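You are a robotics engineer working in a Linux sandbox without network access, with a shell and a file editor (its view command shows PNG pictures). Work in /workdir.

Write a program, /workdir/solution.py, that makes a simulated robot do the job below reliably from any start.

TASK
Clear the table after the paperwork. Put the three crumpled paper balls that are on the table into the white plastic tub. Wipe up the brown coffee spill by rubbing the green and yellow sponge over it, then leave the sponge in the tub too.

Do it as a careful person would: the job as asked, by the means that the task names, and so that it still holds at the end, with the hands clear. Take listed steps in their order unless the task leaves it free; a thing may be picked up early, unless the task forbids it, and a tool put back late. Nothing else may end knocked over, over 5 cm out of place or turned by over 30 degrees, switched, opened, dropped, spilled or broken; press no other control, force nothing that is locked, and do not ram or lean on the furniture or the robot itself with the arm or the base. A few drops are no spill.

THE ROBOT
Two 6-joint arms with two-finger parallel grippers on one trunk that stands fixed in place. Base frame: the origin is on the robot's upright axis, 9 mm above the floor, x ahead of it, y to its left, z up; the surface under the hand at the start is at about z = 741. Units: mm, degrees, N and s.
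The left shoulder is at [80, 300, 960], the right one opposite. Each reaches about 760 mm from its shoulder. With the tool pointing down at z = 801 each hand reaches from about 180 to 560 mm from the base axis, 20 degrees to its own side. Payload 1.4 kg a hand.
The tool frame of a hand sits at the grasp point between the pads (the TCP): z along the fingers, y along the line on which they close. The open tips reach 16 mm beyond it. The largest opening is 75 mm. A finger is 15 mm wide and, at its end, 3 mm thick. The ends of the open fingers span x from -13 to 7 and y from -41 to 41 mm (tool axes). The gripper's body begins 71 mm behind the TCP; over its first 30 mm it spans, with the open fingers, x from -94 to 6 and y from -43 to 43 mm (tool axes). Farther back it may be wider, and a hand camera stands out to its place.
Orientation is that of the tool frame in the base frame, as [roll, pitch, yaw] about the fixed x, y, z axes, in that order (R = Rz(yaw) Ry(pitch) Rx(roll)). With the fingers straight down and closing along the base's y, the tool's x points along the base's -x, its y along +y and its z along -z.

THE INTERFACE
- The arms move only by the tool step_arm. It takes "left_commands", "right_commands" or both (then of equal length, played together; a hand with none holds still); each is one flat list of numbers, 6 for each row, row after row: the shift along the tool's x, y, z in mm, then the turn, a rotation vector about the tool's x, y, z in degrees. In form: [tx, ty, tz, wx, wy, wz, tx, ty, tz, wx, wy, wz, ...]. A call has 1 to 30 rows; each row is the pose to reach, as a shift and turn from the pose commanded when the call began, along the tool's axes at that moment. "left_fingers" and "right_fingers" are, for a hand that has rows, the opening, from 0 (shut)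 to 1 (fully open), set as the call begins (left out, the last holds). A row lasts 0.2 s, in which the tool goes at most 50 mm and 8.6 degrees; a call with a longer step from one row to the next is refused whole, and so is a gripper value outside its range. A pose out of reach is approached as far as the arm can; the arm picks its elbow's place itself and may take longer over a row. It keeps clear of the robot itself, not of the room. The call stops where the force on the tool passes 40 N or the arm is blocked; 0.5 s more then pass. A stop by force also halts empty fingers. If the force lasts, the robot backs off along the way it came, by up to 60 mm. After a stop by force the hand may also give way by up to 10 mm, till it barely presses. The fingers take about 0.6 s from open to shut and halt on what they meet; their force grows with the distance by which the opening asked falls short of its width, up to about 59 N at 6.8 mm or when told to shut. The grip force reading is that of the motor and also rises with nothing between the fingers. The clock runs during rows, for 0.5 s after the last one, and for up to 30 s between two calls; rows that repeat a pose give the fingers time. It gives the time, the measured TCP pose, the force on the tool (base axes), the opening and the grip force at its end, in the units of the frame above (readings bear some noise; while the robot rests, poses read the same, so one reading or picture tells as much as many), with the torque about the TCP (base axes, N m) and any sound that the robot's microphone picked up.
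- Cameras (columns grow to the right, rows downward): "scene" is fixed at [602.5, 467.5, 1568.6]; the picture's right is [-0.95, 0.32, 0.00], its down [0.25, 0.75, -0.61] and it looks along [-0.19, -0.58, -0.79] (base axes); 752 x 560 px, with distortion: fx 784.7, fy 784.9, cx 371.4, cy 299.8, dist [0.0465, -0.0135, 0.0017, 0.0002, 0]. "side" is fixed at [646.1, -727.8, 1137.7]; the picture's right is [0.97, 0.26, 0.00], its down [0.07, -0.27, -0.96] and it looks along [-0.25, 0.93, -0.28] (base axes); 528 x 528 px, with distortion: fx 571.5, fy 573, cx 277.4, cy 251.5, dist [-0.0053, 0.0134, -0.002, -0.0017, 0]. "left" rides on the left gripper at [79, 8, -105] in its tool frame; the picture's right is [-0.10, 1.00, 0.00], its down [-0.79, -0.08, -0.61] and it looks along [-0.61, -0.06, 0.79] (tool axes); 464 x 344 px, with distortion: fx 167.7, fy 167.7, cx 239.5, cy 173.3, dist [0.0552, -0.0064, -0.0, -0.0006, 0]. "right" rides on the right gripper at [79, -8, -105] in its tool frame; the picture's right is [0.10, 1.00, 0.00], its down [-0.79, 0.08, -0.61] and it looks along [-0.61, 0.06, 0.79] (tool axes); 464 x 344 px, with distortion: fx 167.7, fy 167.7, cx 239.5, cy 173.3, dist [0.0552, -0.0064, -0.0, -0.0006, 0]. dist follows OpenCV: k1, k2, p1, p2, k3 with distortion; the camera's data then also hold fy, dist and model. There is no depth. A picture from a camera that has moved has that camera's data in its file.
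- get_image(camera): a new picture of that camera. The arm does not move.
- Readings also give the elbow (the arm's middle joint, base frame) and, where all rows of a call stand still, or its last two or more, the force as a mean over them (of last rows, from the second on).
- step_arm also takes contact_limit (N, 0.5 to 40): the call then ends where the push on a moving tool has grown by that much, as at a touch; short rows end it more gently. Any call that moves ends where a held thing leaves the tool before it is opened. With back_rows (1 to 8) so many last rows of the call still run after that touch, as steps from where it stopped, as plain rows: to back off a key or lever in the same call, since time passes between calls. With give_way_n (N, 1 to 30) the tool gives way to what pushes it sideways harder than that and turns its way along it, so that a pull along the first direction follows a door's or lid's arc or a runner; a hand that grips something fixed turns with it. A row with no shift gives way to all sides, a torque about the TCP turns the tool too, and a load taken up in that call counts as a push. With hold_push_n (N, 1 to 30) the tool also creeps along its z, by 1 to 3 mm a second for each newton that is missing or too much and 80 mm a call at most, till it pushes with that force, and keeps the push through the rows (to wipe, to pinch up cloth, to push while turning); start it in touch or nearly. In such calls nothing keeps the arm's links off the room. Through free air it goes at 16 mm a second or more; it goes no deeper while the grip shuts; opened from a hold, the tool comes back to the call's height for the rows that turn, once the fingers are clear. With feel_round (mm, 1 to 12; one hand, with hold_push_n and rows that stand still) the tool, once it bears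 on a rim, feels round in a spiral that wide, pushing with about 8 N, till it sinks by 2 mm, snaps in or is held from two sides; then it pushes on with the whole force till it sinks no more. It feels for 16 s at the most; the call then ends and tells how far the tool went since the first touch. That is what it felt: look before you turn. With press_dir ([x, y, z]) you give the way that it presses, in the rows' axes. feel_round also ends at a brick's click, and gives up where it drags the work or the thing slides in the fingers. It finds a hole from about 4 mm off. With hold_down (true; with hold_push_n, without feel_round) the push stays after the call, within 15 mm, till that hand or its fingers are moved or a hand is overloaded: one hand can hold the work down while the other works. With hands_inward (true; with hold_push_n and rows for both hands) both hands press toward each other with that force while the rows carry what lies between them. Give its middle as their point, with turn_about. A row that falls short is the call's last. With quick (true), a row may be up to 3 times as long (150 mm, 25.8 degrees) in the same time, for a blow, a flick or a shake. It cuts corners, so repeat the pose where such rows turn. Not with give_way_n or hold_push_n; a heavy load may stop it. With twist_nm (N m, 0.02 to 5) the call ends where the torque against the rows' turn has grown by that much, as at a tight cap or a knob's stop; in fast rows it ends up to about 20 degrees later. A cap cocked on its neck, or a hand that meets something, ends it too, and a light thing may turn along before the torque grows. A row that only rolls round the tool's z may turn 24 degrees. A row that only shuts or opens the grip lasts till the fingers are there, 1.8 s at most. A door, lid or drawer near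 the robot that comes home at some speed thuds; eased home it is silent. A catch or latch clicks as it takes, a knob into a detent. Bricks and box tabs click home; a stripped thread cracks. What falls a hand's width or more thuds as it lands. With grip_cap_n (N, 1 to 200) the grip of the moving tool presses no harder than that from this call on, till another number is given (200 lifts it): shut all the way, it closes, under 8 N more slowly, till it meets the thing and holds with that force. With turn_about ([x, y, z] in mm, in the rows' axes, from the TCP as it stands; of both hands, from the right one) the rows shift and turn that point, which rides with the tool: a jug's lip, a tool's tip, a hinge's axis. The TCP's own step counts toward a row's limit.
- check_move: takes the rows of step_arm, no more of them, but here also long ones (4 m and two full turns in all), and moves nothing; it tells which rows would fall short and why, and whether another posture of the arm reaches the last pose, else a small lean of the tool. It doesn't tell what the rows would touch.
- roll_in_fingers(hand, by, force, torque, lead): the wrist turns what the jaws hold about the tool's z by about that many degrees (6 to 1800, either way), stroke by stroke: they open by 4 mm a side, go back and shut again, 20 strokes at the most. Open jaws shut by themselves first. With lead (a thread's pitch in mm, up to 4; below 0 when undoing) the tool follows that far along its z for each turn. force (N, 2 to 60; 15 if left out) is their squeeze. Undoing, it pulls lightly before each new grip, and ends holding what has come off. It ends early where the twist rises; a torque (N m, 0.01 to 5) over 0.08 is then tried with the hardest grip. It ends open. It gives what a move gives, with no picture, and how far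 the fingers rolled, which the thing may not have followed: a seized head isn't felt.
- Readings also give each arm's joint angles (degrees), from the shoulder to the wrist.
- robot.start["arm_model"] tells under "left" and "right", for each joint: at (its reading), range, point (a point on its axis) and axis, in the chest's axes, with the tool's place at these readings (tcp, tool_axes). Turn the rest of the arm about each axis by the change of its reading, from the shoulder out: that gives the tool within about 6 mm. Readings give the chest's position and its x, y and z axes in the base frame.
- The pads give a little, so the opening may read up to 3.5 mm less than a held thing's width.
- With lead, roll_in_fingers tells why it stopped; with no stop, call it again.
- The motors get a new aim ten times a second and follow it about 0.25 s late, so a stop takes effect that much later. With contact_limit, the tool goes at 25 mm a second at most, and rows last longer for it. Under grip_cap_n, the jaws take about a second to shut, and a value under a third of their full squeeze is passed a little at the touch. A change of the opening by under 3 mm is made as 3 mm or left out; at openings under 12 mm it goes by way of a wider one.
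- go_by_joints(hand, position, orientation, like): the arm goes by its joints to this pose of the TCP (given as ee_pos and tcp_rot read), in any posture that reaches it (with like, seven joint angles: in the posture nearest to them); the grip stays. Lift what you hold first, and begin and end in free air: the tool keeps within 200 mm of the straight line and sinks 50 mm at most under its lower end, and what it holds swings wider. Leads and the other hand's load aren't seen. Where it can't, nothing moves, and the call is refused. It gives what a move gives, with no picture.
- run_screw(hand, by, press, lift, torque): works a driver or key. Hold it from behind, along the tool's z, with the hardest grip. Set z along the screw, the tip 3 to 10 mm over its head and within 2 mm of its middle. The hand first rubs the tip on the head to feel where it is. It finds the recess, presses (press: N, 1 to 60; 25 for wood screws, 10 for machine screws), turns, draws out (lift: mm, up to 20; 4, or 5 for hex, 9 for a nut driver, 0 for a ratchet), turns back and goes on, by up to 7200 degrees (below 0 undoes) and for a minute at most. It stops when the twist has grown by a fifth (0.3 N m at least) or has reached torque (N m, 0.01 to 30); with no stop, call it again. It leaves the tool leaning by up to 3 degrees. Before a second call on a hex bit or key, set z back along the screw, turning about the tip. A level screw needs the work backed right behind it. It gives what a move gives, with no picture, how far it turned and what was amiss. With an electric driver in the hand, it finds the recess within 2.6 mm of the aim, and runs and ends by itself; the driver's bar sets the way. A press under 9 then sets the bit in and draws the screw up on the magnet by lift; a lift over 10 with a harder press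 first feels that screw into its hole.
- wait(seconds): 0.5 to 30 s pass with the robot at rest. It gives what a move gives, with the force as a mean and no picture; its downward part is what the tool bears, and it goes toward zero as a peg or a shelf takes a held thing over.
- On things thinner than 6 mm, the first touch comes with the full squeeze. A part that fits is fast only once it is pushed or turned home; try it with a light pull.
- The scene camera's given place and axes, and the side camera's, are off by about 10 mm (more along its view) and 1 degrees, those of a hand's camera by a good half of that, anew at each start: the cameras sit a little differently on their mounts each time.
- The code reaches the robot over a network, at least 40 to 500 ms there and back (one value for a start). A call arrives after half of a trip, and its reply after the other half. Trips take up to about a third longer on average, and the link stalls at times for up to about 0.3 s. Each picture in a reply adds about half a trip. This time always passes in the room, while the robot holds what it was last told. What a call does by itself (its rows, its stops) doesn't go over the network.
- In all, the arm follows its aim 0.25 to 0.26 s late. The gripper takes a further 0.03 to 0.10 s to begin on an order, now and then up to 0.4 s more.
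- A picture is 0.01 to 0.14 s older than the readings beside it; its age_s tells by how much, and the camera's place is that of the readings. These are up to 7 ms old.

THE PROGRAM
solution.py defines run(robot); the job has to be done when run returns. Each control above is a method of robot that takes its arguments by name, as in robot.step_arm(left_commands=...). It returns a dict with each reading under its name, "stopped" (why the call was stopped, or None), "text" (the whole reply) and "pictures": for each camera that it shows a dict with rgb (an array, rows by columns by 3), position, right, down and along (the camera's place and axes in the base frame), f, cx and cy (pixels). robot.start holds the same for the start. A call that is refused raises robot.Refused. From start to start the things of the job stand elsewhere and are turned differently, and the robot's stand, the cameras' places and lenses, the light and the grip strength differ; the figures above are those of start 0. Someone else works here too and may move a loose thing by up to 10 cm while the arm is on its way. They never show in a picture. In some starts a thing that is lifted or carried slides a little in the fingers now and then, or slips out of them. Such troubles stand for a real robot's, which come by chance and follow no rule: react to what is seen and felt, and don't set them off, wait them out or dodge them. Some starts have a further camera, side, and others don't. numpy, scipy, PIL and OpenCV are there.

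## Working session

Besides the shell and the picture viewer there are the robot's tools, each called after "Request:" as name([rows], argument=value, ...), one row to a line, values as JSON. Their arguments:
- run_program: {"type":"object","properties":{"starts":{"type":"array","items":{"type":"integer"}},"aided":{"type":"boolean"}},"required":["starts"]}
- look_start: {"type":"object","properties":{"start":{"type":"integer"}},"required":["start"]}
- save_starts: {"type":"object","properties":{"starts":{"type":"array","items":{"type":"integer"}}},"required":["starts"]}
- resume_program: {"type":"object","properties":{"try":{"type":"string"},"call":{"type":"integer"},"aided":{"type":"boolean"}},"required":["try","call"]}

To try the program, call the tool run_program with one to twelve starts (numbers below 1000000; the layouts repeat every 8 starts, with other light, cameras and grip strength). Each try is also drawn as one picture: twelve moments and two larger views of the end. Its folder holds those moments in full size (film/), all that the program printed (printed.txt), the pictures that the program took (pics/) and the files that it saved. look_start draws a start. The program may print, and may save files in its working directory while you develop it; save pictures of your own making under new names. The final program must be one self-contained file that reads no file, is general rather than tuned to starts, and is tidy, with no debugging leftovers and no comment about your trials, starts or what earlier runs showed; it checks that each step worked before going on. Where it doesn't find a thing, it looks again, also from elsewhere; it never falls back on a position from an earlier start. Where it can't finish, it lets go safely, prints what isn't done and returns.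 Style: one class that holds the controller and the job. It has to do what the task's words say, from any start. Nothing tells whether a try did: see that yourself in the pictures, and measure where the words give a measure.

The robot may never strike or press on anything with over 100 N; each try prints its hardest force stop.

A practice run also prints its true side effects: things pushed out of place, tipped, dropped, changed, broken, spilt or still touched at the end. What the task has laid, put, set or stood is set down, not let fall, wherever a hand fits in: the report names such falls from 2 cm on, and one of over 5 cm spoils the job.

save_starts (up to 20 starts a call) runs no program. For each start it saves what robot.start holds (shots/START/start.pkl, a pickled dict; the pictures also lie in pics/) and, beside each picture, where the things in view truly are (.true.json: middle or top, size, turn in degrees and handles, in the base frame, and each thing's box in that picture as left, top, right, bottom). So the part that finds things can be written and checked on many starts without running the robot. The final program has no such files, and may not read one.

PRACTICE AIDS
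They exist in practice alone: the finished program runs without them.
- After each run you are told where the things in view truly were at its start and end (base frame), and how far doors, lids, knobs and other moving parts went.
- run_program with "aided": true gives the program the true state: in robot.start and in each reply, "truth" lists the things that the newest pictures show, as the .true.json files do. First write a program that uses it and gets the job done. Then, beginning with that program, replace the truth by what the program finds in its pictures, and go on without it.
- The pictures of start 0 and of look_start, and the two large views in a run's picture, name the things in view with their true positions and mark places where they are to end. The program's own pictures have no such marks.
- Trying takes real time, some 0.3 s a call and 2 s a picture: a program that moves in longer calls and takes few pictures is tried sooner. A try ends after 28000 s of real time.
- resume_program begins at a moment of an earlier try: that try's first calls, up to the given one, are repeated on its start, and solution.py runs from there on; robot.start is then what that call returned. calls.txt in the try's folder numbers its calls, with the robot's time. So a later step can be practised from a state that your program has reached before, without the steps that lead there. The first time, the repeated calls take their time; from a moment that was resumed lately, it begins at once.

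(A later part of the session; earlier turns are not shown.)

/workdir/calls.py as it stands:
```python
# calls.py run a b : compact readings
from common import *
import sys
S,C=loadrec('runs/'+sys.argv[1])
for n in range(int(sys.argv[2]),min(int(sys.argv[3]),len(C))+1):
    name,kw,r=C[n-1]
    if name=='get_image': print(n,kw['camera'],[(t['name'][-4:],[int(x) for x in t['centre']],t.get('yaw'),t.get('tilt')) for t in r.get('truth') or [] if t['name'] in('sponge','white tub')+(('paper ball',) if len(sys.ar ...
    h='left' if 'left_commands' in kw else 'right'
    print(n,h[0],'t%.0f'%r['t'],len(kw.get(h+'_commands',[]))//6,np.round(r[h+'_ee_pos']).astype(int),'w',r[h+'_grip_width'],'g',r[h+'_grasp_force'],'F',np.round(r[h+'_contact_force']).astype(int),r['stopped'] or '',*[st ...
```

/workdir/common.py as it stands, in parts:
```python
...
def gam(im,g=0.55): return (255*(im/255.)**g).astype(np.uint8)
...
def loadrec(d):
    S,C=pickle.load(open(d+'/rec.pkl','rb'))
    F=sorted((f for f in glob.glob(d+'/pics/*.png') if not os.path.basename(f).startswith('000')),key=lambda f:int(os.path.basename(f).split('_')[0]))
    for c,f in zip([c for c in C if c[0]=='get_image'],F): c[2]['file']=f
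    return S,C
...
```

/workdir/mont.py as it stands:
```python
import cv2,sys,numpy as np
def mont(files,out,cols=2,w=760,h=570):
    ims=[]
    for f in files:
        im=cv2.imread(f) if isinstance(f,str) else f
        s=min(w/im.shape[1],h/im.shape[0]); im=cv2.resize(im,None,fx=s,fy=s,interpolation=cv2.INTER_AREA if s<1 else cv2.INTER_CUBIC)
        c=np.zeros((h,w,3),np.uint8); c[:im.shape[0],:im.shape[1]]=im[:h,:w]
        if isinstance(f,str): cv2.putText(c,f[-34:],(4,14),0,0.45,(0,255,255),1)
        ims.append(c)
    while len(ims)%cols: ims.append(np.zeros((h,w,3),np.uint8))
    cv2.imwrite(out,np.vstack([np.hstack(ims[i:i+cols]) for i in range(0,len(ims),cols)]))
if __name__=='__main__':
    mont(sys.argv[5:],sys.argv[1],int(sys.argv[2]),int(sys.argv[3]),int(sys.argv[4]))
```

Request:
run_program(starts=[264203,204,61028,70001,70002,70003,70004,70005,70006,70007], aided=true)

```text
start 264203: the program ran to its end; ended at 649 s after 273 calls; force stops 0; side effects: none; picture: runs/028_start264203/film.png
truly, at the start (base frame, mm): paper ball middle [674.0, -147.0, 765.0], turned -117.0 degrees; white tub middle [347.0, 87.0, 794.0], turned -178.0 degrees; paper ball middle [455.0, -85.0, 765.0], turned -16.0 degrees; paper ball middle [690.0, -24.0, 764.0], turned 67.0 degrees; sponge middle [264.0, -83.0, 761.0]; stapler arm middle [578.0, -328.0, 784.0], turned to -0.0 degrees (shut 0.0, open 5.0); loose job slip middle [452.0, 451.0, 745.0], its own corners [[415.0, 504.0, 745.0], [415.0, 399.0, 745.0], [489.0, 399.0, 745.0], [489.0, 504.0, 745.0]], 100% lying open; staple carrier middle [578.0, -328.0, 772.0], turned to -0.0 degrees (shut 0.0, open 10.0); staple magazine middle [578.0, -312.0, 768.0], slid to 0.0 (shut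 0.0, open 60.0); stapler middle [578.0, -329.0, 752.0], turned -178.0 degrees; eraser middle [552.0, 160.0, 750.0], turned -158.0 degrees; slip pad middle [556.0, 485.0, 748.0], turned -83.0 degrees; rubber stamp middle [432.0, 581.0, 783.0], turned -98.0 degrees; marker pen middle [711.0, 190.0, 754.0], turned -163.0 degrees; cardboard tray middle [562.0, -604.0, 769.0], turned -178.0 degrees; punch lever middle [756.0, 351.0, 800.0], turned to -0.0 degrees (shut 0.0, open 17.0)
truly, at the end (base frame, mm): paper ball middle [326.0, 50.0, 768.0], turned -45.0 degrees; white tub middle [345.0, 90.0, 795.0], turned -179.0 degrees; paper ball middle [258.0, 88.0, 767.0], turned -43.0 degrees; paper ball middle [319.0, 125.0, 767.0], turned 10.0 degrees; sponge middle [410.0, 84.0, 780.0]; third printed page middle [278.0, -640.0, 745.0], its own corners [[381.0, -459.0, 745.0], [165.0, -465.0, 745.0], [175.0, -821.0, 748.0], [390.0, -815.0, 746.0]], 100% lying open; first printed page middle [279.0, -643.0, 745.0], its own corners [[383.0, -463.0, 745.0], [167.0, -467.0, 745.0], [175.0, -823.0, 749.0], [391.0, -818.0, 747.0]], 100% lying open; second printed page middle [280.0, -642.0, 745.0], its own corners [[385.0, -462.0, 745.0], [169.0, -466.0, 745.0], [175.0, -821.0, 748.0], [391.0, -818.0, 747.0]], 100% lying open
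truly, parts that move: stapler arm turns from 0 (shut) to 5 (open) degrees: -0 at the start, -0 to -0 on the way, -0 at the end; staple carrier turns from 0 (shut) to 10 (open) degrees: -0 at the start, -0 to -0 on the way, -0 at the end; staple magazine slides from 0 (shut) to 60 (open) mm: 0 at the start, 0 to 0 on the way, 0 at the end; punch lever turns from 0 (shut) to 17 (open) degrees: -0 at the start, -0 to -0 on the way, -0 at the end; punch pins slides from 0 (shut) to 9 (open) mm: -0 at the start, -0 to -0 on the way, -0 at the end
The desk is cleared.
calls 273 cpu 78

start 204: the program ran to its end; ended at 440 s after 196 calls; force stops 0; side effects: none; picture: runs/028_start204/film.png
truly, at the start (base frame, mm): paper ball middle [316.0, -602.0, 770.0], turned 66.0 degrees; white tub middle [440.0, -201.0, 800.0], turned 141.0 degrees; paper ball middle [388.0, -433.0, 771.0], turned -2.0 degrees; paper ball middle [680.0, -457.0, 770.0], turned 121.0 degrees; sponge middle [228.0, -294.0, 766.0]; stapler arm middle [341.0, -665.0, 790.0], turned to -0.0 degrees (shut 0.0, open 5.0); staple carrier middle [340.0, -666.0, 778.0], turned to -0.0 degrees (shut 0.0, open 10.0); staple magazine middle [351.0, -653.0, 774.0], slid to 0.0 (shut 0.0, open 60.0); stapler middle [340.0, -666.0, 758.0], turned 140.0 degrees; cardboard tray middle [146.0, -863.0, 775.0], turned 141.0 degrees; second printed page middle [-90.0, -705.0, 750.0], its own corners [[107.0, -639.0, 750.0], [-58.0, -499.0, 750.0], [-288.0, -771.0, 754.0], [-123.0, -911.0, 752.0]], 100% lying open; third printed page middle [-91.0, -702.0, 750.0], its own corners [[105.0, -634.0, 750.0], [-61.0, -496.0, 750.0], [-288.0, -771.0, 753.0], [-122.0, -908.0, 751.0]],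 100% lying open; first printed page middle [-92.0, -705.0, 751.0], its own corners [[105.0, -638.0, 751.0], [-61.0, -500.0, 751.0], [-289.0, -773.0, 754.0], [-123.0, -911.0, 752.0]], 100% lying open
truly, at the end (base frame, mm): paper ball middle [414.0, -201.0, 773.0], turned 171.0 degrees; white tub middle [440.0, -201.0, 800.0], turned 141.0 degrees; paper ball middle [380.0, -151.0, 774.0], turned -26.0 degrees; paper ball middle [490.0, -260.0, 774.0], turned 93.0 degrees; sponge middle [504.0, -233.0, 795.0]; third printed page middle [-91.0, -702.0, 750.0], its own corners [[105.0, -634.0, 750.0], [-61.0, -496.0, 750.0], [-288.0, -771.0, 753.0], [-122.0, -908.0, 751.0]], 100% lying open; second printed page middle [-90.0, -705.0, 750.0], its own corners [[107.0, -639.0, 750.0], [-58.0, -499.0, 750.0], [-288.0, -771.0, 754.0], [-123.0, -911.0, 752.0]], 100% lying open; first printed page middle [-92.0, -705.0, 751.0], its own corners [[105.0, -638.0, 751.0], [-61.0, -500.0, 751.0], [-289.0, -773.0, 754.0], [-123.0, -911.0, 752.0]], 100% lying open; stapler arm middle [332.0, -673.0, 790.0], turned to -0.0 degrees (shut 0.0, open 5.0)
truly, parts that move: stapler arm turns from 0 (shut) to 5 (open) degrees: -0 at the start, -0 to -0 on the way, -0 at the end; staple carrier turns from 0 (shut) to 10 (open) degrees: -0 at the start, -0 to -0 on the way, -0 at the end; staple magazine slides from 0 (shut) to 60 (open) mm: 0 at the start, 0 to 0 on the way, -0 at the end; punch lever turns from 0 (shut) to 17 (open) degrees: -0 at the start, -0 to -0 on the way, -0 at the end; punch pins slides from 0 (shut) to 9 (open) mm: -0 at the start, -0 to -0 on the way, -0 at the end
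The desk is cleared.
calls 196 cpu 49

start 61028: the program ran to its end; ended at 444 s after 207 calls; force stops 0; side effects: none; picture: runs/028_start61028/film.png
truly, at the start (base frame, mm): paper ball middle [316.0, -602.0, 770.0], turned 66.0 degrees; white tub middle [440.0, -201.0, 800.0], turned 141.0 degrees; paper ball middle [388.0, -433.0, 771.0], turned -2.0 degrees; paper ball middle [680.0, -457.0, 770.0], turned 121.0 degrees; sponge middle [228.0, -294.0, 766.0]; stapler arm middle [341.0, -665.0, 790.0], turned to -0.0 degrees (shut 0.0, open 5.0); staple carrier middle [340.0, -666.0, 778.0], turned to -0.0 degrees (shut 0.0, open 10.0); staple magazine middle [351.0, -653.0, 774.0], slid to 0.0 (shut 0.0, open 60.0); stapler middle [340.0, -666.0, 758.0], turned 140.0 degrees; cardboard tray middle [146.0, -863.0, 775.0], turned 141.0 degrees; second printed page middle [-90.0, -705.0, 751.0], its own corners [[107.0, -639.0, 751.0], [-58.0, -499.0, 751.0], [-288.0, -771.0, 754.0], [-123.0, -911.0, 752.0]], 100% lying open; third printed page middle [-91.0, -702.0, 750.0], its own corners [[105.0, -634.0, 750.0], [-61.0, -496.0, 750.0], [-288.0, -771.0, 754.0], [-122.0, -908.0, 752.0]], 100% lying open; first printed page middle [-92.0, -705.0, 751.0], its own corners [[105.0, -638.0, 751.0], [-61.0, -500.0, 751.0], [-289.0, -773.0, 755.0], [-123.0, -911.0, 753.0]], 100% lying open
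truly, at the end (base frame, mm): paper ball middle [396.0, -215.0, 773.0], turned -179.0 degrees; white tub middle [439.0, -200.0, 800.0], turned 141.0 degrees; paper ball middle [374.0, -148.0, 774.0], turned -40.0 degrees; paper ball middle [444.0, -201.0, 773.0], turned 120.0 degrees; sponge middle [490.0, -252.0, 769.0]; third printed page middle [-91.0, -702.0, 750.0], its own corners [[105.0, -634.0, 750.0], [-61.0, -496.0, 750.0], [-288.0, -771.0, 754.0], [-122.0, -908.0, 752.0]], 100% lying open; second printed page middle [-90.0, -705.0, 751.0], its own corners [[107.0, -639.0, 751.0], [-58.0, -499.0, 751.0], [-288.0, -771.0, 754.0], [-123.0, -911.0, 752.0]], 100% lying open; first printed page middle [-92.0, -705.0, 751.0], its own corners [[105.0, -638.0, 751.0], [-61.0, -500.0, 751.0], [-289.0, -773.0, 755.0], [-123.0, -911.0, 753.0]], 100% lying open; stapler arm middle [341.0, -665.0, 790.0], turned to -0.0 degrees (shut 0.0, open 5.0)
truly, parts that move: stapler arm turns from 0 (shut) to 5 (open) degrees: -0 at the start, -0 to -0 on the way, -0 at the end; staple carrier turns from 0 (shut) to 10 (open) degrees: -0 at the start, -0 to -0 on the way, -0 at the end; staple magazine slides from 0 (shut) to 60 (open) mm: 0 at the start, 0 to 0 on the way, -0 at the end; punch lever turns from 0 (shut) to 17 (open) degrees: -0 at the start, -0 to -0 on the way, -0 at the end; punch pins slides from 0 (shut) to 9 (open) mm: -0 at the start, -0 to -0 on the way, -0 at the end
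The desk is cleared.
calls 207 cpu 57

start 70001: the program ran to its end; ended at 427 s after 192 calls; force stops 0; side effects: none; picture: runs/028_start70001/film.png
truly, at the start (base frame, mm): paper ball middle [654.0, -5.0, 762.0], turned -13.0 degrees; white tub middle [402.0, 252.0, 792.0], turned -173.0 degrees; paper ball middle [578.0, 18.0, 762.0], turned -176.0 degrees; paper ball middle [743.0, 232.0, 761.0], turned 147.0 degrees; sponge middle [458.0, 92.0, 758.0]; third printed page middle [391.0, -479.0, 742.0], its own corners [[479.0, -290.0, 742.0], [264.0, -313.0, 742.0], [302.0, -667.0, 745.0], [517.0, -644.0, 743.0]], 100% lying open; second printed page middle [393.0, -480.0, 742.0], its own corners [[483.0, -292.0, 742.0], [268.0, -313.0, 742.0], [303.0, -667.0, 746.0], [518.0, -647.0, 744.0]], 100% lying open; first printed page middle [392.0, -481.0, 742.0], its own corners [[482.0, -293.0, 742.0], [267.0, -315.0, 742.0], [303.0, -669.0, 746.0], [518.0, -647.0, 744.0]], 100% lying open; eraser middle [601.0, 340.0, 747.0], turned -153.0 degrees; stapler arm middle [665.0, -143.0, 781.0], turned to -0.0 degrees (shut 0.0, open 5.0); cardboard tray middle [671.0, -420.0, 766.0], turned -173.0 degrees; staple carrier middle [665.0, -144.0, 769.0], turned to -0.0 degrees (shut 0.0, open 10.0); stapler middle [665.0, -144.0, 750.0], turned -174.0 degrees; staple magazine middle [664.0, -127.0, 766.0], slid to 0.0 (shut 0.0, open 60.0); loose job slip middle [477.0, 623.0, 742.0], its own corners [[436.0, 672.0, 742.0], [445.0, 568.0, 742.0], [518.0, 574.0, 742.0], [510.0, 678.0, 742.0]], 100% lying open; marker pen middle [757.0, 384.0, 751.0], turned -158.0 degrees
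truly, at the end (base frame, mm): paper ball middle [370.0, 286.0, 765.0], turned -52.0 degrees; white tub middle [401.0, 251.0, 792.0], turned -173.0 degrees; paper ball middle [317.0, 245.0, 764.0], turned -149.0 degrees; paper ball middle [380.0, 215.0, 764.0], turned -123.0 degrees; sponge middle [467.0, 262.0, 761.0]
truly, parts that move: stapler arm turns from 0 (shut) to 5 (open) degrees: -0 at the start, -0 to -0 on the way, -0 at the end; staple carrier turns from 0 (shut) to 10 (open) degrees: -0 at the start, -0 to -0 on the way, -0 at the end; staple magazine slides from 0 (shut) to 60 (open) mm: 0 at the start, 0 to 0 on the way, 0 at the end; punch lever turns from 0 (shut) to 17 (open) degrees: -0 at the start, -0 to -0 on the way, -0 at the end; punch pins slides from 0 (shut) to 9 (open) mm: -0 at the start, -0 to -0 on the way, -0 at the end
The desk is cleared.
calls 192 cpu 62

start 70002: the program ran to its end; ended at 562 s after 212 calls; force stops 0; side effects: none; picture: runs/028_start70002/film.png
truly, at the start (base frame, mm): paper ball middle [530.0, -46.0, 769.0], turned 120.0 degrees; white tub middle [354.0, 214.0, 799.0], turned -174.0 degrees; paper ball middle [569.0, 178.0, 770.0], turned -92.0 degrees; paper ball middle [574.0, 101.0, 769.0], turned -98.0 degrees; sponge middle [289.0, -77.0, 765.0]; eraser middle [554.0, 299.0, 755.0], turned -154.0 degrees; stapler arm middle [611.0, -185.0, 789.0], turned to -0.0 degrees (shut 0.0, open 5.0); third printed page middle [331.0, -516.0, 749.0], its own corners [[422.0, -329.0, 749.0], [207.0, -349.0, 749.0], [240.0, -703.0, 753.0], [455.0, -684.0, 751.0]], 100% lying open; staple carrier middle [611.0, -186.0, 777.0], turned to -0.0 degrees (shut 0.0, open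 10.0); second printed page middle [333.0, -518.0, 750.0], its own corners [[427.0, -332.0, 750.0], [211.0, -349.0, 750.0], [240.0, -704.0, 753.0], [456.0, -686.0, 751.0]], 100% lying open; first printed page middle [333.0, -519.0, 750.0], its own corners [[425.0, -332.0, 750.0], [210.0, -351.0, 750.0], [240.0, -706.0, 754.0], [456.0, -687.0, 752.0]], 100% lying open; stapler middle [611.0, -186.0, 757.0], turned -175.0 degrees; staple magazine middle [609.0, -169.0, 773.0], slid to 0.0 (shut 0.0, open 60.0); cardboard tray middle [612.0, -462.0, 774.0], turned -174.0 degrees; loose job slip middle [435.0, 584.0, 750.0], its own corners [[394.0, 634.0, 749.0], [401.0, 529.0, 749.0], [475.0, 534.0, 749.0], [468.0, 639.0, 749.0]], 100% lying open; marker pen middle [710.0, 340.0, 758.0], turned -159.0 degrees
truly, at the end (base frame, mm): paper ball middle [334.0, 245.0, 772.0], turned 99.0 degrees; white tub middle [355.0, 211.0, 799.0], turned -173.0 degrees; paper ball middle [327.0, 171.0, 772.0], turned 7.0 degrees; paper ball middle [269.0, 203.0, 772.0], turned -105.0 degrees; sponge middle [401.0, 219.0, 768.0]; third printed page middle [331.0, -516.0, 749.0], its own corners [[422.0, -329.0, 749.0], [207.0, -349.0, 749.0], [240.0, -703.0, 753.0], [455.0, -684.0, 751.0]], 100% lying open; first printed page middle [333.0, -519.0, 750.0], its own corners [[425.0, -332.0, 750.0], [210.0, -351.0, 750.0], [240.0, -706.0, 754.0], [456.0, -687.0, 752.0]], 100% lying open; second printed page middle [333.0, -518.0, 750.0], its own corners [[427.0, -332.0, 750.0], [211.0, -349.0, 750.0], [240.0, -704.0, 753.0], [456.0, -686.0, 751.0]], 100% lying open
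truly, parts that move: stapler arm turns from 0 (shut) to 5 (open) degrees: -0 at the start, -0 to -0 on the way, -0 at the end; staple carrier turns from 0 (shut) to 10 (open) degrees: -0 at the start, -0 to -0 on the way, -0 at the end; staple magazine slides from 0 (shut) to 60 (open) mm: 0 at the start, 0 to 0 on the way, 0 at the end; punch lever turns from 0 (shut) to 17 (open) degrees: -0 at the start, -0 to -0 on the way, -0 at the end; punch pins slides from 0 (shut) to 9 (open) mm: -0 at the start, -0 to -0 on the way, -0 at the end
The desk is cleared.
calls 212 cpu 65

start 70003: the program ran to its end; ended at 492 s after 199 calls; force stops 0; side effects: none; picture: runs/028_start70003/film.png
truly, at the start (base frame, mm): paper ball middle [674.0, -147.0, 762.0], turned -117.0 degrees; white tub middle [347.0, 87.0, 792.0], turned -178.0 degrees; paper ball middle [455.0, -85.0, 763.0], turned -16.0 degrees; paper ball middle [690.0, -24.0, 762.0], turned 67.0 degrees; sponge middle [264.0, -83.0, 758.0]; stapler arm middle [578.0, -328.0, 782.0], turned to -0.0 degrees (shut 0.0, open 5.0); loose job slip middle [452.0, 451.0, 743.0], its own corners [[415.0, 504.0, 742.0], [415.0, 399.0, 742.0], [489.0, 399.0, 742.0], [489.0, 504.0, 742.0]], 100% lying open; staple carrier middle [578.0, -328.0, 770.0], turned to -0.0 degrees (shut 0.0, open 10.0); staple magazine middle [578.0, -312.0, 766.0], slid to 0.0 (shut 0.0, open 60.0); stapler middle [578.0, -329.0, 750.0], turned -178.0 degrees; eraser middle [552.0, 160.0, 748.0], turned -158.0 degrees; slip pad middle [556.0, 485.0, 746.0], turned -83.0 degrees; rubber stamp middle [432.0, 581.0, 781.0], turned -98.0 degrees; marker pen middle [711.0, 190.0, 751.0], turned -163.0 degrees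; punch lever middle [756.0, 351.0, 797.0], turned to -0.0 degrees (shut 0.0, open 17.0); cardboard tray middle [562.0, -604.0, 767.0], turned -178.0 degrees
truly, at the end (base frame, mm): paper ball middle [330.0, 54.0, 765.0], turned -38.0 degrees; white tub middle [349.0, 94.0, 792.0], turned -179.0 degrees; paper ball middle [263.0, 92.0, 765.0], turned -44.0 degrees; paper ball middle [330.0, 128.0, 765.0], turned -15.0 degrees; sponge middle [404.0, 90.0, 761.0]; third printed page middle [278.0, -640.0, 742.0], its own corners [[381.0, -459.0, 742.0], [165.0, -465.0, 742.0], [175.0, -821.0, 746.0], [390.0, -815.0, 744.0]], 100% lying open; first printed page middle [279.0, -643.0, 743.0], its own corners [[383.0, -463.0, 743.0], [167.0, -467.0, 743.0], [175.0, -823.0, 747.0], [391.0, -818.0, 745.0]], 100% lying open; second printed page middle [280.0, -642.0, 743.0], its own corners [[385.0, -462.0, 743.0], [169.0, -466.0, 743.0], [175.0, -821.0, 746.0], [391.0, -818.0, 744.0]], 100% lying open
truly, parts that move: stapler arm turns from 0 (shut) to 5 (open) degrees: -0 at the start, -0 to -0 on the way, -0 at the end; staple carrier turns from 0 (shut) to 10 (open) degrees: -0 at the start, -0 to -0 on the way, -0 at the end; staple magazine slides from 0 (shut) to 60 (open) mm: 0 at the start, 0 to 0 on the way, 0 at the end; punch lever turns from 0 (shut) to 17 (open) degrees: -0 at the start, -0 to -0 on the way, -0 at the end; punch pins slides from 0 (shut) to 9 (open) mm: -0 at the start, -0 to -0 on the way, -0 at the end
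The desk is cleared.
calls 199 cpu 53

start 70004: the program ran to its end; ended at 471 s after 211 calls; force stops 0; side effects: none; picture: runs/028_start70004/film.png
truly, at the start (base frame, mm): paper ball middle [549.0, -213.0, 779.0], turned 111.0 degrees; white tub middle [354.0, 159.0, 809.0], turned -174.0 degrees; paper ball middle [481.0, -42.0, 780.0], turned 43.0 degrees; paper ball middle [705.0, 148.0, 779.0], turned 166.0 degrees; sponge middle [270.0, -57.0, 775.0]; eraser middle [553.0, 245.0, 765.0], turned -154.0 degrees; stapler arm middle [612.0, -240.0, 799.0], turned to -0.0 degrees (shut 0.0, open 5.0); staple carrier middle [612.0, -240.0, 787.0], turned to -0.0 degrees (shut 0.0, open 10.0); staple magazine middle [610.0, -224.0, 783.0], slid to 0.0 (shut 0.0, open 60.0); stapler middle [612.0, -241.0, 767.0], turned -175.0 degrees; loose job slip middle [434.0, 529.0, 760.0], its own corners [[393.0, 579.0, 759.0], [400.0, 474.0, 759.0], [474.0, 479.0, 759.0], [467.0, 584.0, 759.0]], 100% lying open; third printed page middle [333.0, -572.0, 759.0], its own corners [[423.0, -384.0, 759.0], [208.0, -404.0, 759.0], [242.0, -759.0, 763.0], [457.0, -739.0, 761.0]], 100% lying open; second printed page middle [335.0, -573.0, 760.0], its own corners [[428.0, -386.0, 760.0], [213.0, -404.0, 760.0], [243.0, -759.0, 763.0], [458.0, -741.0, 761.0]], 100% lying open; first printed page middle [334.0, -574.0, 760.0], its own corners [[426.0, -387.0, 760.0], [211.0, -406.0, 760.0], [243.0, -761.0, 764.0], [458.0, -742.0, 762.0]], 100% lying open; slip pad middle [535.0, 570.0, 763.0], turned -79.0 degrees; cardboard tray middle [614.0, -517.0, 784.0], turned -174.0 degrees
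truly, at the end (base frame, mm): paper ball middle [336.0, 134.0, 782.0], turned -165.0 degrees; white tub middle [354.0, 161.0, 809.0], turned -173.0 degrees; paper ball middle [265.0, 156.0, 783.0], turned 89.0 degrees; paper ball middle [329.0, 192.0, 782.0], turned 73.0 degrees; sponge middle [412.0, 182.0, 778.0]; third printed page middle [333.0, -572.0, 759.0], its own corners [[423.0, -384.0, 759.0], [208.0, -404.0, 759.0], [242.0, -759.0, 763.0], [457.0, -739.0, 761.0]], 100% lying open; first printed page middle [334.0, -574.0, 760.0], its own corners [[426.0, -387.0, 760.0], [211.0, -406.0, 760.0], [243.0, -761.0, 764.0], [458.0, -742.0, 762.0]], 100% lying open; second printed page middle [335.0, -573.0, 760.0], its own corners [[428.0, -386.0, 760.0], [213.0, -404.0, 760.0], [243.0, -759.0, 763.0], [458.0, -741.0, 761.0]], 100% lying open
truly, parts that move: stapler arm turns from 0 (shut) to 5 (open) degrees: -0 at the start, -0 to -0 on the way, -0 at the end; staple carrier turns from 0 (shut) to 10 (open) degrees: -0 at the start, -0 to -0 on the way, -0 at the end; staple magazine slides from 0 (shut) to 60 (open) mm: 0 at the start, 0 to 0 on the way, 0 at the end; punch lever turns from 0 (shut) to 17 (open) degrees: -0 at the start, -0 to -0 on the way, -0 at the end; punch pins slides from 0 (shut) to 9 (open) mm: -0 at the start, -0 to -0 on the way, -0 at the end
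The desk is cleared.
calls 211 cpu 48

start 70005: the program ran to its end; ended at 440 s after 182 calls; force stops 0; side effects: none; picture: runs/028_start70005/film.png
truly, at the start (base frame, mm): paper ball middle [532.0, -83.0, 778.0], turned -138.0 degrees; white tub middle [378.0, 158.0, 807.0], turned -177.0 degrees; paper ball middle [485.0, 26.0, 778.0], turned -110.0 degrees; paper ball middle [620.0, 168.0, 777.0], turned -175.0 degrees; sponge middle [289.0, -42.0, 774.0]; eraser middle [582.0, 234.0, 763.0], turned -157.0 degrees; stapler arm middle [616.0, -253.0, 797.0], turned to -0.0 degrees (shut 0.0, open 5.0); staple carrier middle [616.0, -253.0, 785.0], turned to -0.0 degrees (shut 0.0, open 10.0); staple magazine middle [615.0, -237.0, 781.0], slid to 0.0 (shut 0.0, open 60.0); stapler middle [616.0, -254.0, 765.0], turned -177.0 degrees; loose job slip middle [476.0, 524.0, 758.0], its own corners [[438.0, 576.0, 758.0], [440.0, 471.0, 758.0], [514.0, 472.0, 758.0], [512.0, 577.0, 758.0]], 100% lying open; third printed page middle [321.0, -570.0, 758.0], its own corners [[421.0, -388.0, 758.0], [205.0, -397.0, 758.0], [221.0, -753.0, 761.0], [437.0, -743.0, 759.0]], 100% lying open; second printed page middle [323.0, -572.0, 758.0], its own corners [[425.0, -390.0, 758.0], [209.0, -397.0, 758.0], [222.0, -753.0, 761.0], [437.0, -746.0, 760.0]], 100% lying open; first printed page middle [322.0, -573.0, 758.0], its own corners [[423.0, -391.0, 758.0], [207.0, -399.0, 758.0], [222.0, -755.0, 762.0], [437.0, -746.0, 760.0]], 100% lying open; cardboard tray middle [605.0, -529.0, 782.0], turned -177.0 degrees; slip pad middle [580.0, 559.0, 761.0], turned -82.0 degrees
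truly, at the end (base frame, mm): paper ball middle [368.0, 130.0, 781.0], turned -67.0 degrees; white tub middle [378.0, 158.0, 807.0], turned -177.0 degrees; paper ball middle [292.0, 149.0, 781.0], turned -22.0 degrees; paper ball middle [362.0, 194.0, 780.0], turned 157.0 degrees; sponge middle [443.0, 156.0, 777.0]; third printed page middle [321.0, -570.0, 758.0], its own corners [[421.0, -388.0, 758.0], [205.0, -397.0, 758.0], [221.0, -753.0, 761.0], [437.0, -743.0, 759.0]], 100% lying open; first printed page middle [322.0, -573.0, 758.0], its own corners [[423.0, -391.0, 758.0], [207.0, -399.0, 758.0], [222.0, -755.0, 762.0], [437.0, -746.0, 760.0]], 100% lying open; second printed page middle [323.0, -572.0, 758.0], its own corners [[425.0, -390.0, 758.0], [209.0, -397.0, 758.0], [222.0, -753.0, 761.0], [437.0, -746.0, 760.0]], 100% lying open
truly, parts that move: stapler arm turns from 0 (shut) to 5 (open) degrees: -0 at the start, -0 to -0 on the way, -0 at the end; staple carrier turns from 0 (shut) to 10 (open) degrees: -0 at the start, -0 to -0 on the way, -0 at the end; staple magazine slides from 0 (shut) to 60 (open) mm: 0 at the start, 0 to 0 on the way, 0 at the end; punch lever turns from 0 (shut) to 17 (open) degrees: -0 at the start, -0 to -0 on the way, -0 at the end; punch pins slides from 0 (shut) to 9 (open) mm: -0 at the start, -0 to -0 on the way, -0 at the end
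The desk is cleared.
calls 182 cpu 46

start 70006: the program ran to its end; ended at 413 s after 191 calls; force stops 0; side effects: none; picture: runs/028_start70006/film.png
truly, at the start (base frame, mm): paper ball middle [662.0, -24.0, 776.0], turned 160.0 degrees; white tub middle [433.0, 224.0, 806.0], turned -177.0 degrees; paper ball middle [713.0, 71.0, 777.0], turned -124.0 degrees; paper ball middle [538.0, 78.0, 776.0], turned 145.0 degrees; sponge middle [403.0, 40.0, 772.0]; third printed page middle [379.0, -505.0, 756.0], its own corners [[478.0, -322.0, 756.0], [262.0, -332.0, 756.0], [280.0, -688.0, 759.0], [495.0, -677.0, 757.0]], 100% lying open; second printed page middle [381.0, -506.0, 756.0], its own corners [[482.0, -324.0, 756.0], [267.0, -332.0, 756.0], [280.0, -688.0, 760.0], [496.0, -680.0, 758.0]], 100% lying open; first printed page middle [380.0, -507.0, 757.0], its own corners [[481.0, -325.0, 757.0], [265.0, -334.0, 757.0], [280.0, -690.0, 760.0], [496.0, -680.0, 758.0]], 100% lying open; eraser middle [637.0, 301.0, 762.0], turned -157.0 degrees; stapler arm middle [673.0, -186.0, 796.0], turned to -0.0 degrees (shut 0.0, open 5.0); staple carrier middle [673.0, -187.0, 784.0], turned to -0.0 degrees (shut 0.0, open 10.0); stapler middle [673.0, -187.0, 764.0], turned -177.0 degrees; staple magazine middle [672.0, -170.0, 780.0], slid to 0.0 (shut 0.0, open 60.0); cardboard tray middle [662.0, -463.0, 781.0], turned -177.0 degrees; loose job slip middle [530.0, 590.0, 756.0], its own corners [[492.0, 642.0, 756.0], [494.0, 537.0, 756.0], [568.0, 538.0, 756.0], [566.0, 643.0, 756.0]], 100% lying open; marker pen middle [795.0, 335.0, 765.0], turned -162.0 degrees
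truly, at the end (base frame, mm): paper ball middle [387.0, 226.0, 781.0], turned -109.0 degrees; white tub middle [422.0, 235.0, 806.0], turned -176.0 degrees; paper ball middle [430.0, 249.0, 778.0], turned -130.0 degrees; paper ball middle [340.0, 230.0, 779.0], turned -79.0 degrees; sponge middle [484.0, 232.0, 789.0]; third printed page middle [379.0, -505.0, 756.0], its own corners [[478.0, -322.0, 756.0], [262.0, -332.0, 756.0], [280.0, -688.0, 759.0], [495.0, -677.0, 757.0]], 100% lying open; first printed page middle [380.0, -507.0, 757.0], its own corners [[481.0, -325.0, 757.0], [265.0, -334.0, 757.0], [280.0, -690.0, 760.0], [496.0, -680.0, 758.0]], 100% lying open; second printed page middle [381.0, -506.0, 756.0], its own corners [[482.0, -324.0, 756.0], [267.0, -332.0, 756.0], [280.0, -688.0, 760.0], [496.0, -680.0, 758.0]], 100% lying open
truly, parts that move: stapler arm turns from 0 (shut) to 5 (open) degrees: -0 at the start, -0 to -0 on the way, -0 at the end; staple carrier turns from 0 (shut) to 10 (open) degrees: -0 at the start, -0 to -0 on the way, -0 at the end; staple magazine slides from 0 (shut) to 60 (open) mm: 0 at the start, 0 to 0 on the way, 0 at the end; punch lever turns from 0 (shut) to 17 (open) degrees: -0 at the start, -0 to -0 on the way, -0 at the end
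The desk is cleared.
calls 191 cpu 59

start 70007: the program ran to its end; ended at 391 s after 174 calls; force stops 0; side effects: none; picture: runs/028_start70007/film.png
truly, at the start (base frame, mm): paper ball middle [671.0, -72.0, 773.0], turned 173.0 degrees; white tub middle [393.0, 151.0, 803.0], turned -174.0 degrees; paper ball middle [668.0, 15.0, 774.0], turned -98.0 degrees; paper ball middle [736.0, 98.0, 773.0], turned -162.0 degrees; sponge middle [486.0, -20.0, 769.0]; eraser middle [592.0, 239.0, 759.0], turned -154.0 degrees; loose job slip middle [471.0, 522.0, 753.0], its own corners [[430.0, 572.0, 753.0], [438.0, 467.0, 753.0], [512.0, 473.0, 753.0], [504.0, 577.0, 753.0]], 100% lying open; stapler arm middle [654.0, -245.0, 793.0], turned to -0.0 degrees (shut 0.0, open 5.0); staple carrier middle [654.0, -246.0, 781.0], turned to -0.0 degrees (shut 0.0, open 10.0); staple magazine middle [652.0, -230.0, 777.0], slid to 0.0 (shut 0.0, open 60.0); stapler middle [654.0, -247.0, 761.0], turned -174.0 degrees; third printed page middle [376.0, -579.0, 753.0], its own corners [[466.0, -391.0, 753.0], [251.0, -413.0, 753.0], [287.0, -767.0, 756.0], [502.0, -745.0, 755.0]], 100% lying open; second printed page middle [379.0, -580.0, 753.0], its own corners [[471.0, -393.0, 753.0], [255.0, -413.0, 753.0], [287.0, -767.0, 757.0], [502.0, -748.0, 755.0]], 100% lying open; first printed page middle [378.0, -581.0, 754.0], its own corners [[469.0, -394.0, 754.0], [254.0, -414.0, 754.0], [288.0, -769.0, 757.0], [503.0, -748.0, 755.0]], 100% lying open; slip pad middle [573.0, 563.0, 757.0], turned -79.0 degrees; cardboard tray middle [657.0, -522.0, 778.0], turned -174.0 degrees
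truly, at the end (base frame, mm): paper ball middle [369.0, 111.0, 777.0], turned -61.0 degrees; white tub middle [384.0, 153.0, 803.0], turned -174.0 degrees; paper ball middle [307.0, 149.0, 776.0], turned -152.0 degrees; paper ball middle [371.0, 186.0, 776.0], turned 94.0 degrees; sponge middle [444.0, 150.0, 772.0]; third printed page middle [376.0, -579.0, 753.0], its own corners [[466.0, -391.0, 753.0], [251.0, -413.0, 753.0], [287.0, -767.0, 756.0], [502.0, -745.0, 755.0]], 100% lying open
truly, parts that move: stapler arm turns from 0 (shut) to 5 (open) degrees: -0 at the start, -0 to -0 on the way, -0 at the end; staple carrier turns from 0 (shut) to 10 (open) degrees: -0 at the start, -0 to -0 on the way, -0 at the end; staple magazine slides from 0 (shut) to 60 (open) mm: 0 at the start, 0 to 0 on the way, 0 at the end; punch lever turns from 0 (shut) to 17 (open) degrees: -0 at the start, -0 to -0 on the way, -0 at the end; punch pins slides from 0 (shut) to 9 (open) mm: -0 at the start, -0 to -0 on the way, -0 at the end
The desk is cleared.
calls 174 cpu 40
```

```bash
cd /workdir && for d in runs/028_*; do echo -n "${d#runs/028_} "; grep -B1 came_along $d/log.txt | grep -o 'w=[0-9.]*\|span [0-9]*\|corr [-0-9.]*' | tr '\n' ' ' | sed 's/span /s/g; s/corr /c/g'; echo; done; grep -v 'track_tub\|plan_grasp\|came_along\|set_fingers .* 75.0' runs/028_start264203/log.txt | cut -c1-150 | sed -n '3,$p' | sed 's/votes=[0-9.]*//g; s/trail.*//'; python t42.py 028
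```

```text
start204 w=60.2 s111 c0.04 w=60.5 s111 c-0.08 w=59.8 s112 c-0.06 w=74.9 s0 c-0.18 w=74.9 s90 c0.07 
start264203 w=59.7 s112 c0.24 w=60.4 s91 c0.01 w=59.8 s102 c-0.12 w=75.0 s0 c-0.15 w=74.8 s80 c0.08 w=74.5 s90 c0.03 
start61028 w=60.2 s111 c0.05 w=60.2 s109 c-0.03 w=60.2 s115 c0.00 w=74.7 s0 c-0.10 w=75.0 s104 c-0.07 
start70001 w=59.8 s112 c0.02 w=59.8 s121 c0.06 w=60.3 s115 c0.03 w=75.0 s0 c0.64 w=74.8 s106 c-0.07 
start70002 w=60.4 s112 c-0.01 w=60.4 s113 c-0.10 w=59.8 s104 c-0.01 w=75.0 s0 c-0.02 w=74.8 s95 c-0.00 
start70003 w=60.3 s112 c0.10 w=60.1 s111 c0.02 w=60.0 s102 c-0.13 w=74.7 s83 c-0.06 
start70004 w=59.4 s112 c0.04 w=59.8 s105 c0.15 w=59.8 s117 c-0.09 w=74.9 s0 c0.06 w=74.9 s82 c0.07 
start70005 w=60.2 s112 c0.00 w=59.8 s90 c0.08 w=60.5 s108 c-0.06 w=74.9 s65 c0.09 
start70006 w=59.7 s112 c-0.11 w=59.7 s112 c-0.09 w=59.7 s112 c0.04 w=74.5 s0 c0.00 w=74.9 s72 c0.03 
start70007 w=60.3 s112 c-0.06 w=60.5 s97 c0.08 w=59.8 s111 c-0.10 w=74.5 s76 c0.03 
#38-38 refind B(442 -81 768|-0 t0)  [v:right, v:scene] -> B(445 -84 768|-0 t0)  
#41-41 close_look v:right B(445 -84 768|-0 t0)  -> (447 -82 769|-0 t0) 
#45-46 set_fingers right 0 16.0 -> None w=36.8 f=10.5 tool (447 -83 770|19 t0) 
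#35-48 pick_up right B(442 -81 768|-0 t0)   -> True Brg[-1  0  1]
#56-57 set_fingers right 60.0 -> None w=59.7 f=0.1 tool (262 98 780|-5 t15) 
#54-62 set_down (262 94 774|-5 t15) 45 -> B(261 96 780|-5 t0)  
#65-65 refind B(651 -142 768|-0 t0)  [v:right, v:scene] -> B(676 -142 768|-0 t0)  
#68-68 close_look v:right B(676 -142 768|-0 t0)  -> (681 -141 772|-0 t0) 
#72-73 set_fingers right 0 16.0 -> None w=34.4 f=11.2 tool (693 -139 779|15 t41) 
#62-75 pick_up right B(651 -142 768|-0 t0)   -> True Brg[14  0 -3]
#83-84 set_fingers right 60.0 -> None w=60.4 f=0.1 tool (321 79 777|85 t21) 
#81-89 set_down (319 75 774|85 t20) 45 -> B(318 63 774|84 t0)  
#95-95 refind B(665 -14 768|-0 t0)  [v:left, v:scene] -> B(672 -13 768|-0 t0)  
#98-98 close_look v:left B(672 -13 768|-0 t0)  -> (673 -12 768|-0 t0) 
#102-103 set_fingers left 0 16.0 -> None w=39.8 f=11.9 tool (682 -16 775|-27 t59) 
#89-105 pick_up left B(665 -14 768|-0 t0)   -> True Blg[11  0 -6]
#113-114 set_fingers left 60.0 -> None w=59.8 f=0.0 tool (308 111 771|-83 t21) 
#111-119 set_down (308 111 771|-84 t20) 45 -> B(309 122 783|-83 t0)  
#122-122 balls_in_tub v:left -> 4 
#119-122 count_in_tub kind3 -> 4 
#35-122 stow kind3 -> True 
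#122-122 plan_tub_shift [S(254 -79 761|31 t0)] -> (352 130 843|1 t0) 
#128-129 set_fingers left 0 18.0 -> None w=11.4 f=18.4 tool (327 170 835|1 t0) 
#122-135 slide_tub (352 130 843|1 t0) -> None 
#141-141 refind S(254 -79 761|31 t0) [v:right, v:scene] -> S(254 -78 761|30 t0) 
#144-144 close_look v:right S(254 -78 761|30 t0) -> (254 -77 761|31 t0) 
#148-149 set_fingers right 0 14.0 -> None w=38.9 f=9.5 tool (252 -78 775|31 t20) 
#135-151 pick_up right S(254 -79 761|31 t0)  -> True Srg[-7  0 12]
#151-161 rub arr(12, 4, 4) -> None 
#165-165 coffee_left [v:right, v:right] -> arr(0, 3) 
#122-165 wipe -> True 
#166-174 set_down (469 -48 776|-61 t20) 20 -> S(472 -48 772|-61 t0)  
#165-174 relay [349 128 843] -> None 
#177-177 refind S(472 -48 772|-61 t0)  [v:right, v:scene] -> S(458 -50 761|120 t0) 
#180-180 close_look v:right S(458 -50 761|120 t0) -> (463 -54 761|120 t0) 
#184-185 set_fingers right 0 14.0 -> None w=39.8 f=8.8 tool (463 -52 770|120 t30) 
#174-187 pick_up right S(472 -48 772|-61 t0)   -> True Srg[5 0 6]
#193-201 set_down (406 133 782|102 t26) 45 -> S(409 132 776|102 t0)  
   #202   heard:thud
#201-206 count_in_tub kind1 -> 0 
#226-226 take_stock [v:scene, v:side, v:left, v:left, v:left] -> None [S(332 -59 761|-7 t0)][ 384 -224  746]
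#229-229 refind S(332 -59 761|-7 t0) [v:right, v:scene] -> S(334 -57 761|172 t0) 
#232-232 close_look v:right S(334 -57 761|172 t0) -> (345 -52 761|172 t0) 
#236-237 set_fingers right 0 14.0 -> None w=26.2 f=10.1 tool (346 -56 769|-8 t21) 
#226-239 pick_up right S(332 -59 761|-7 t0)  -> True Srg[4 0 7]
#245-253 set_down (405 129 778|102 t21) 45 -> S(407 129 772|101 t0)  
#253-258 count_in_tub kind1 -> 1 
#165-258 stow kind1 -> True 
#264-265 set_fingers left 0 18.0 -> None w=11.5 f=18.9 tool (338 200 837|-3 t1) 
#258-271 slide_tub (339 91 843|2 t0) -> None 
```

View /workdir/v/a.png

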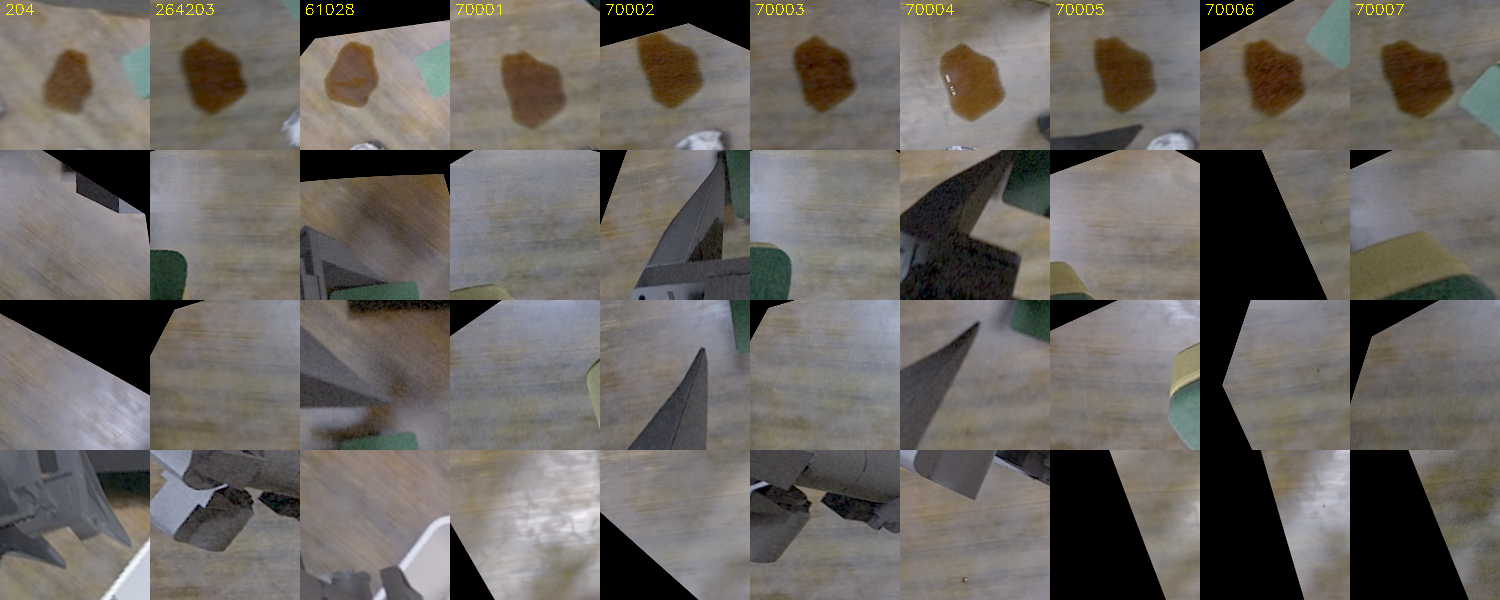

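```bash
cd /workdir && grep came_along runs/028_start70001/log.txt | tail -2; python calls.py 028_start264203 189 202 | cut -c1-200; python - <<'E'
from common import *
from mont import mont
S,C=loadrec('runs/028_start264203')
F=[c[2]['file'] for n,c in enumerate(C,1) if c[0]=='get_image' and c[1]['camera']=='right' and (191<n<202 or 243<n<254)]
mont([gam(cv2.imread(f),.75) for f in F],'v/a.png',3,520,386)
E
```

```text
#157-157 tub_came_along v:right v:right -> False share 0.01 corr 0.64
#187-187 tub_came_along v:left v:left -> False share 0.44 corr -0.07
189 right [(' tub', [357, 124, 795], -180.0, 0), ('onge', [330, 77, 909], None, None)]
190 scene [(' tub', [357, 124, 795], -180.0, 0), ('onge', [330, 77, 909], None, None)]
191 r t458 11 [386 137 924] w 36.8 g 8.8 F [0 1 1] 
192 right [(' tub', [357, 124, 795], -180.0, 0), ('onge', [395, 122, 903], None, None)]
193 scene [(' tub', [357, 124, 795], -180.0, 0), ('onge', [395, 122, 903], None, None)]
194 r t461 8 [395 138 844] w 36.8 g 8.6 F [3 5 1] 
195 r t463 7 [402 139 785] w 36.8 g 9.2 F [-3 -4  3] 
196 r t465 4 [405 141 786] w 74.8 g 0.1 F [-4 -3  2] 
197 right [(' tub', [354, 125, 794], -180.0, 0), ('onge', [414, 121, 764], None, None)]
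198 r t468 6 [392 131 821] w 74.8 g 0.1 F [ 4  3 -1] 
199 r t470 6 [391 127 900] w 74.7 g 0.0 F [ 0 -1 -3] 
200 right [(' tub', [354, 123, 795], 179.0, 0), ('onge', [422, 98, 858], None, None)]
201 r t472 4 [391 127 900] w 74.7 g 0.2 F [ 0  1 -2] 
202 r t478 30 [ 165 -449 1023] w 74.7 g 0.0 F [ 3 -2  3]  thud
```

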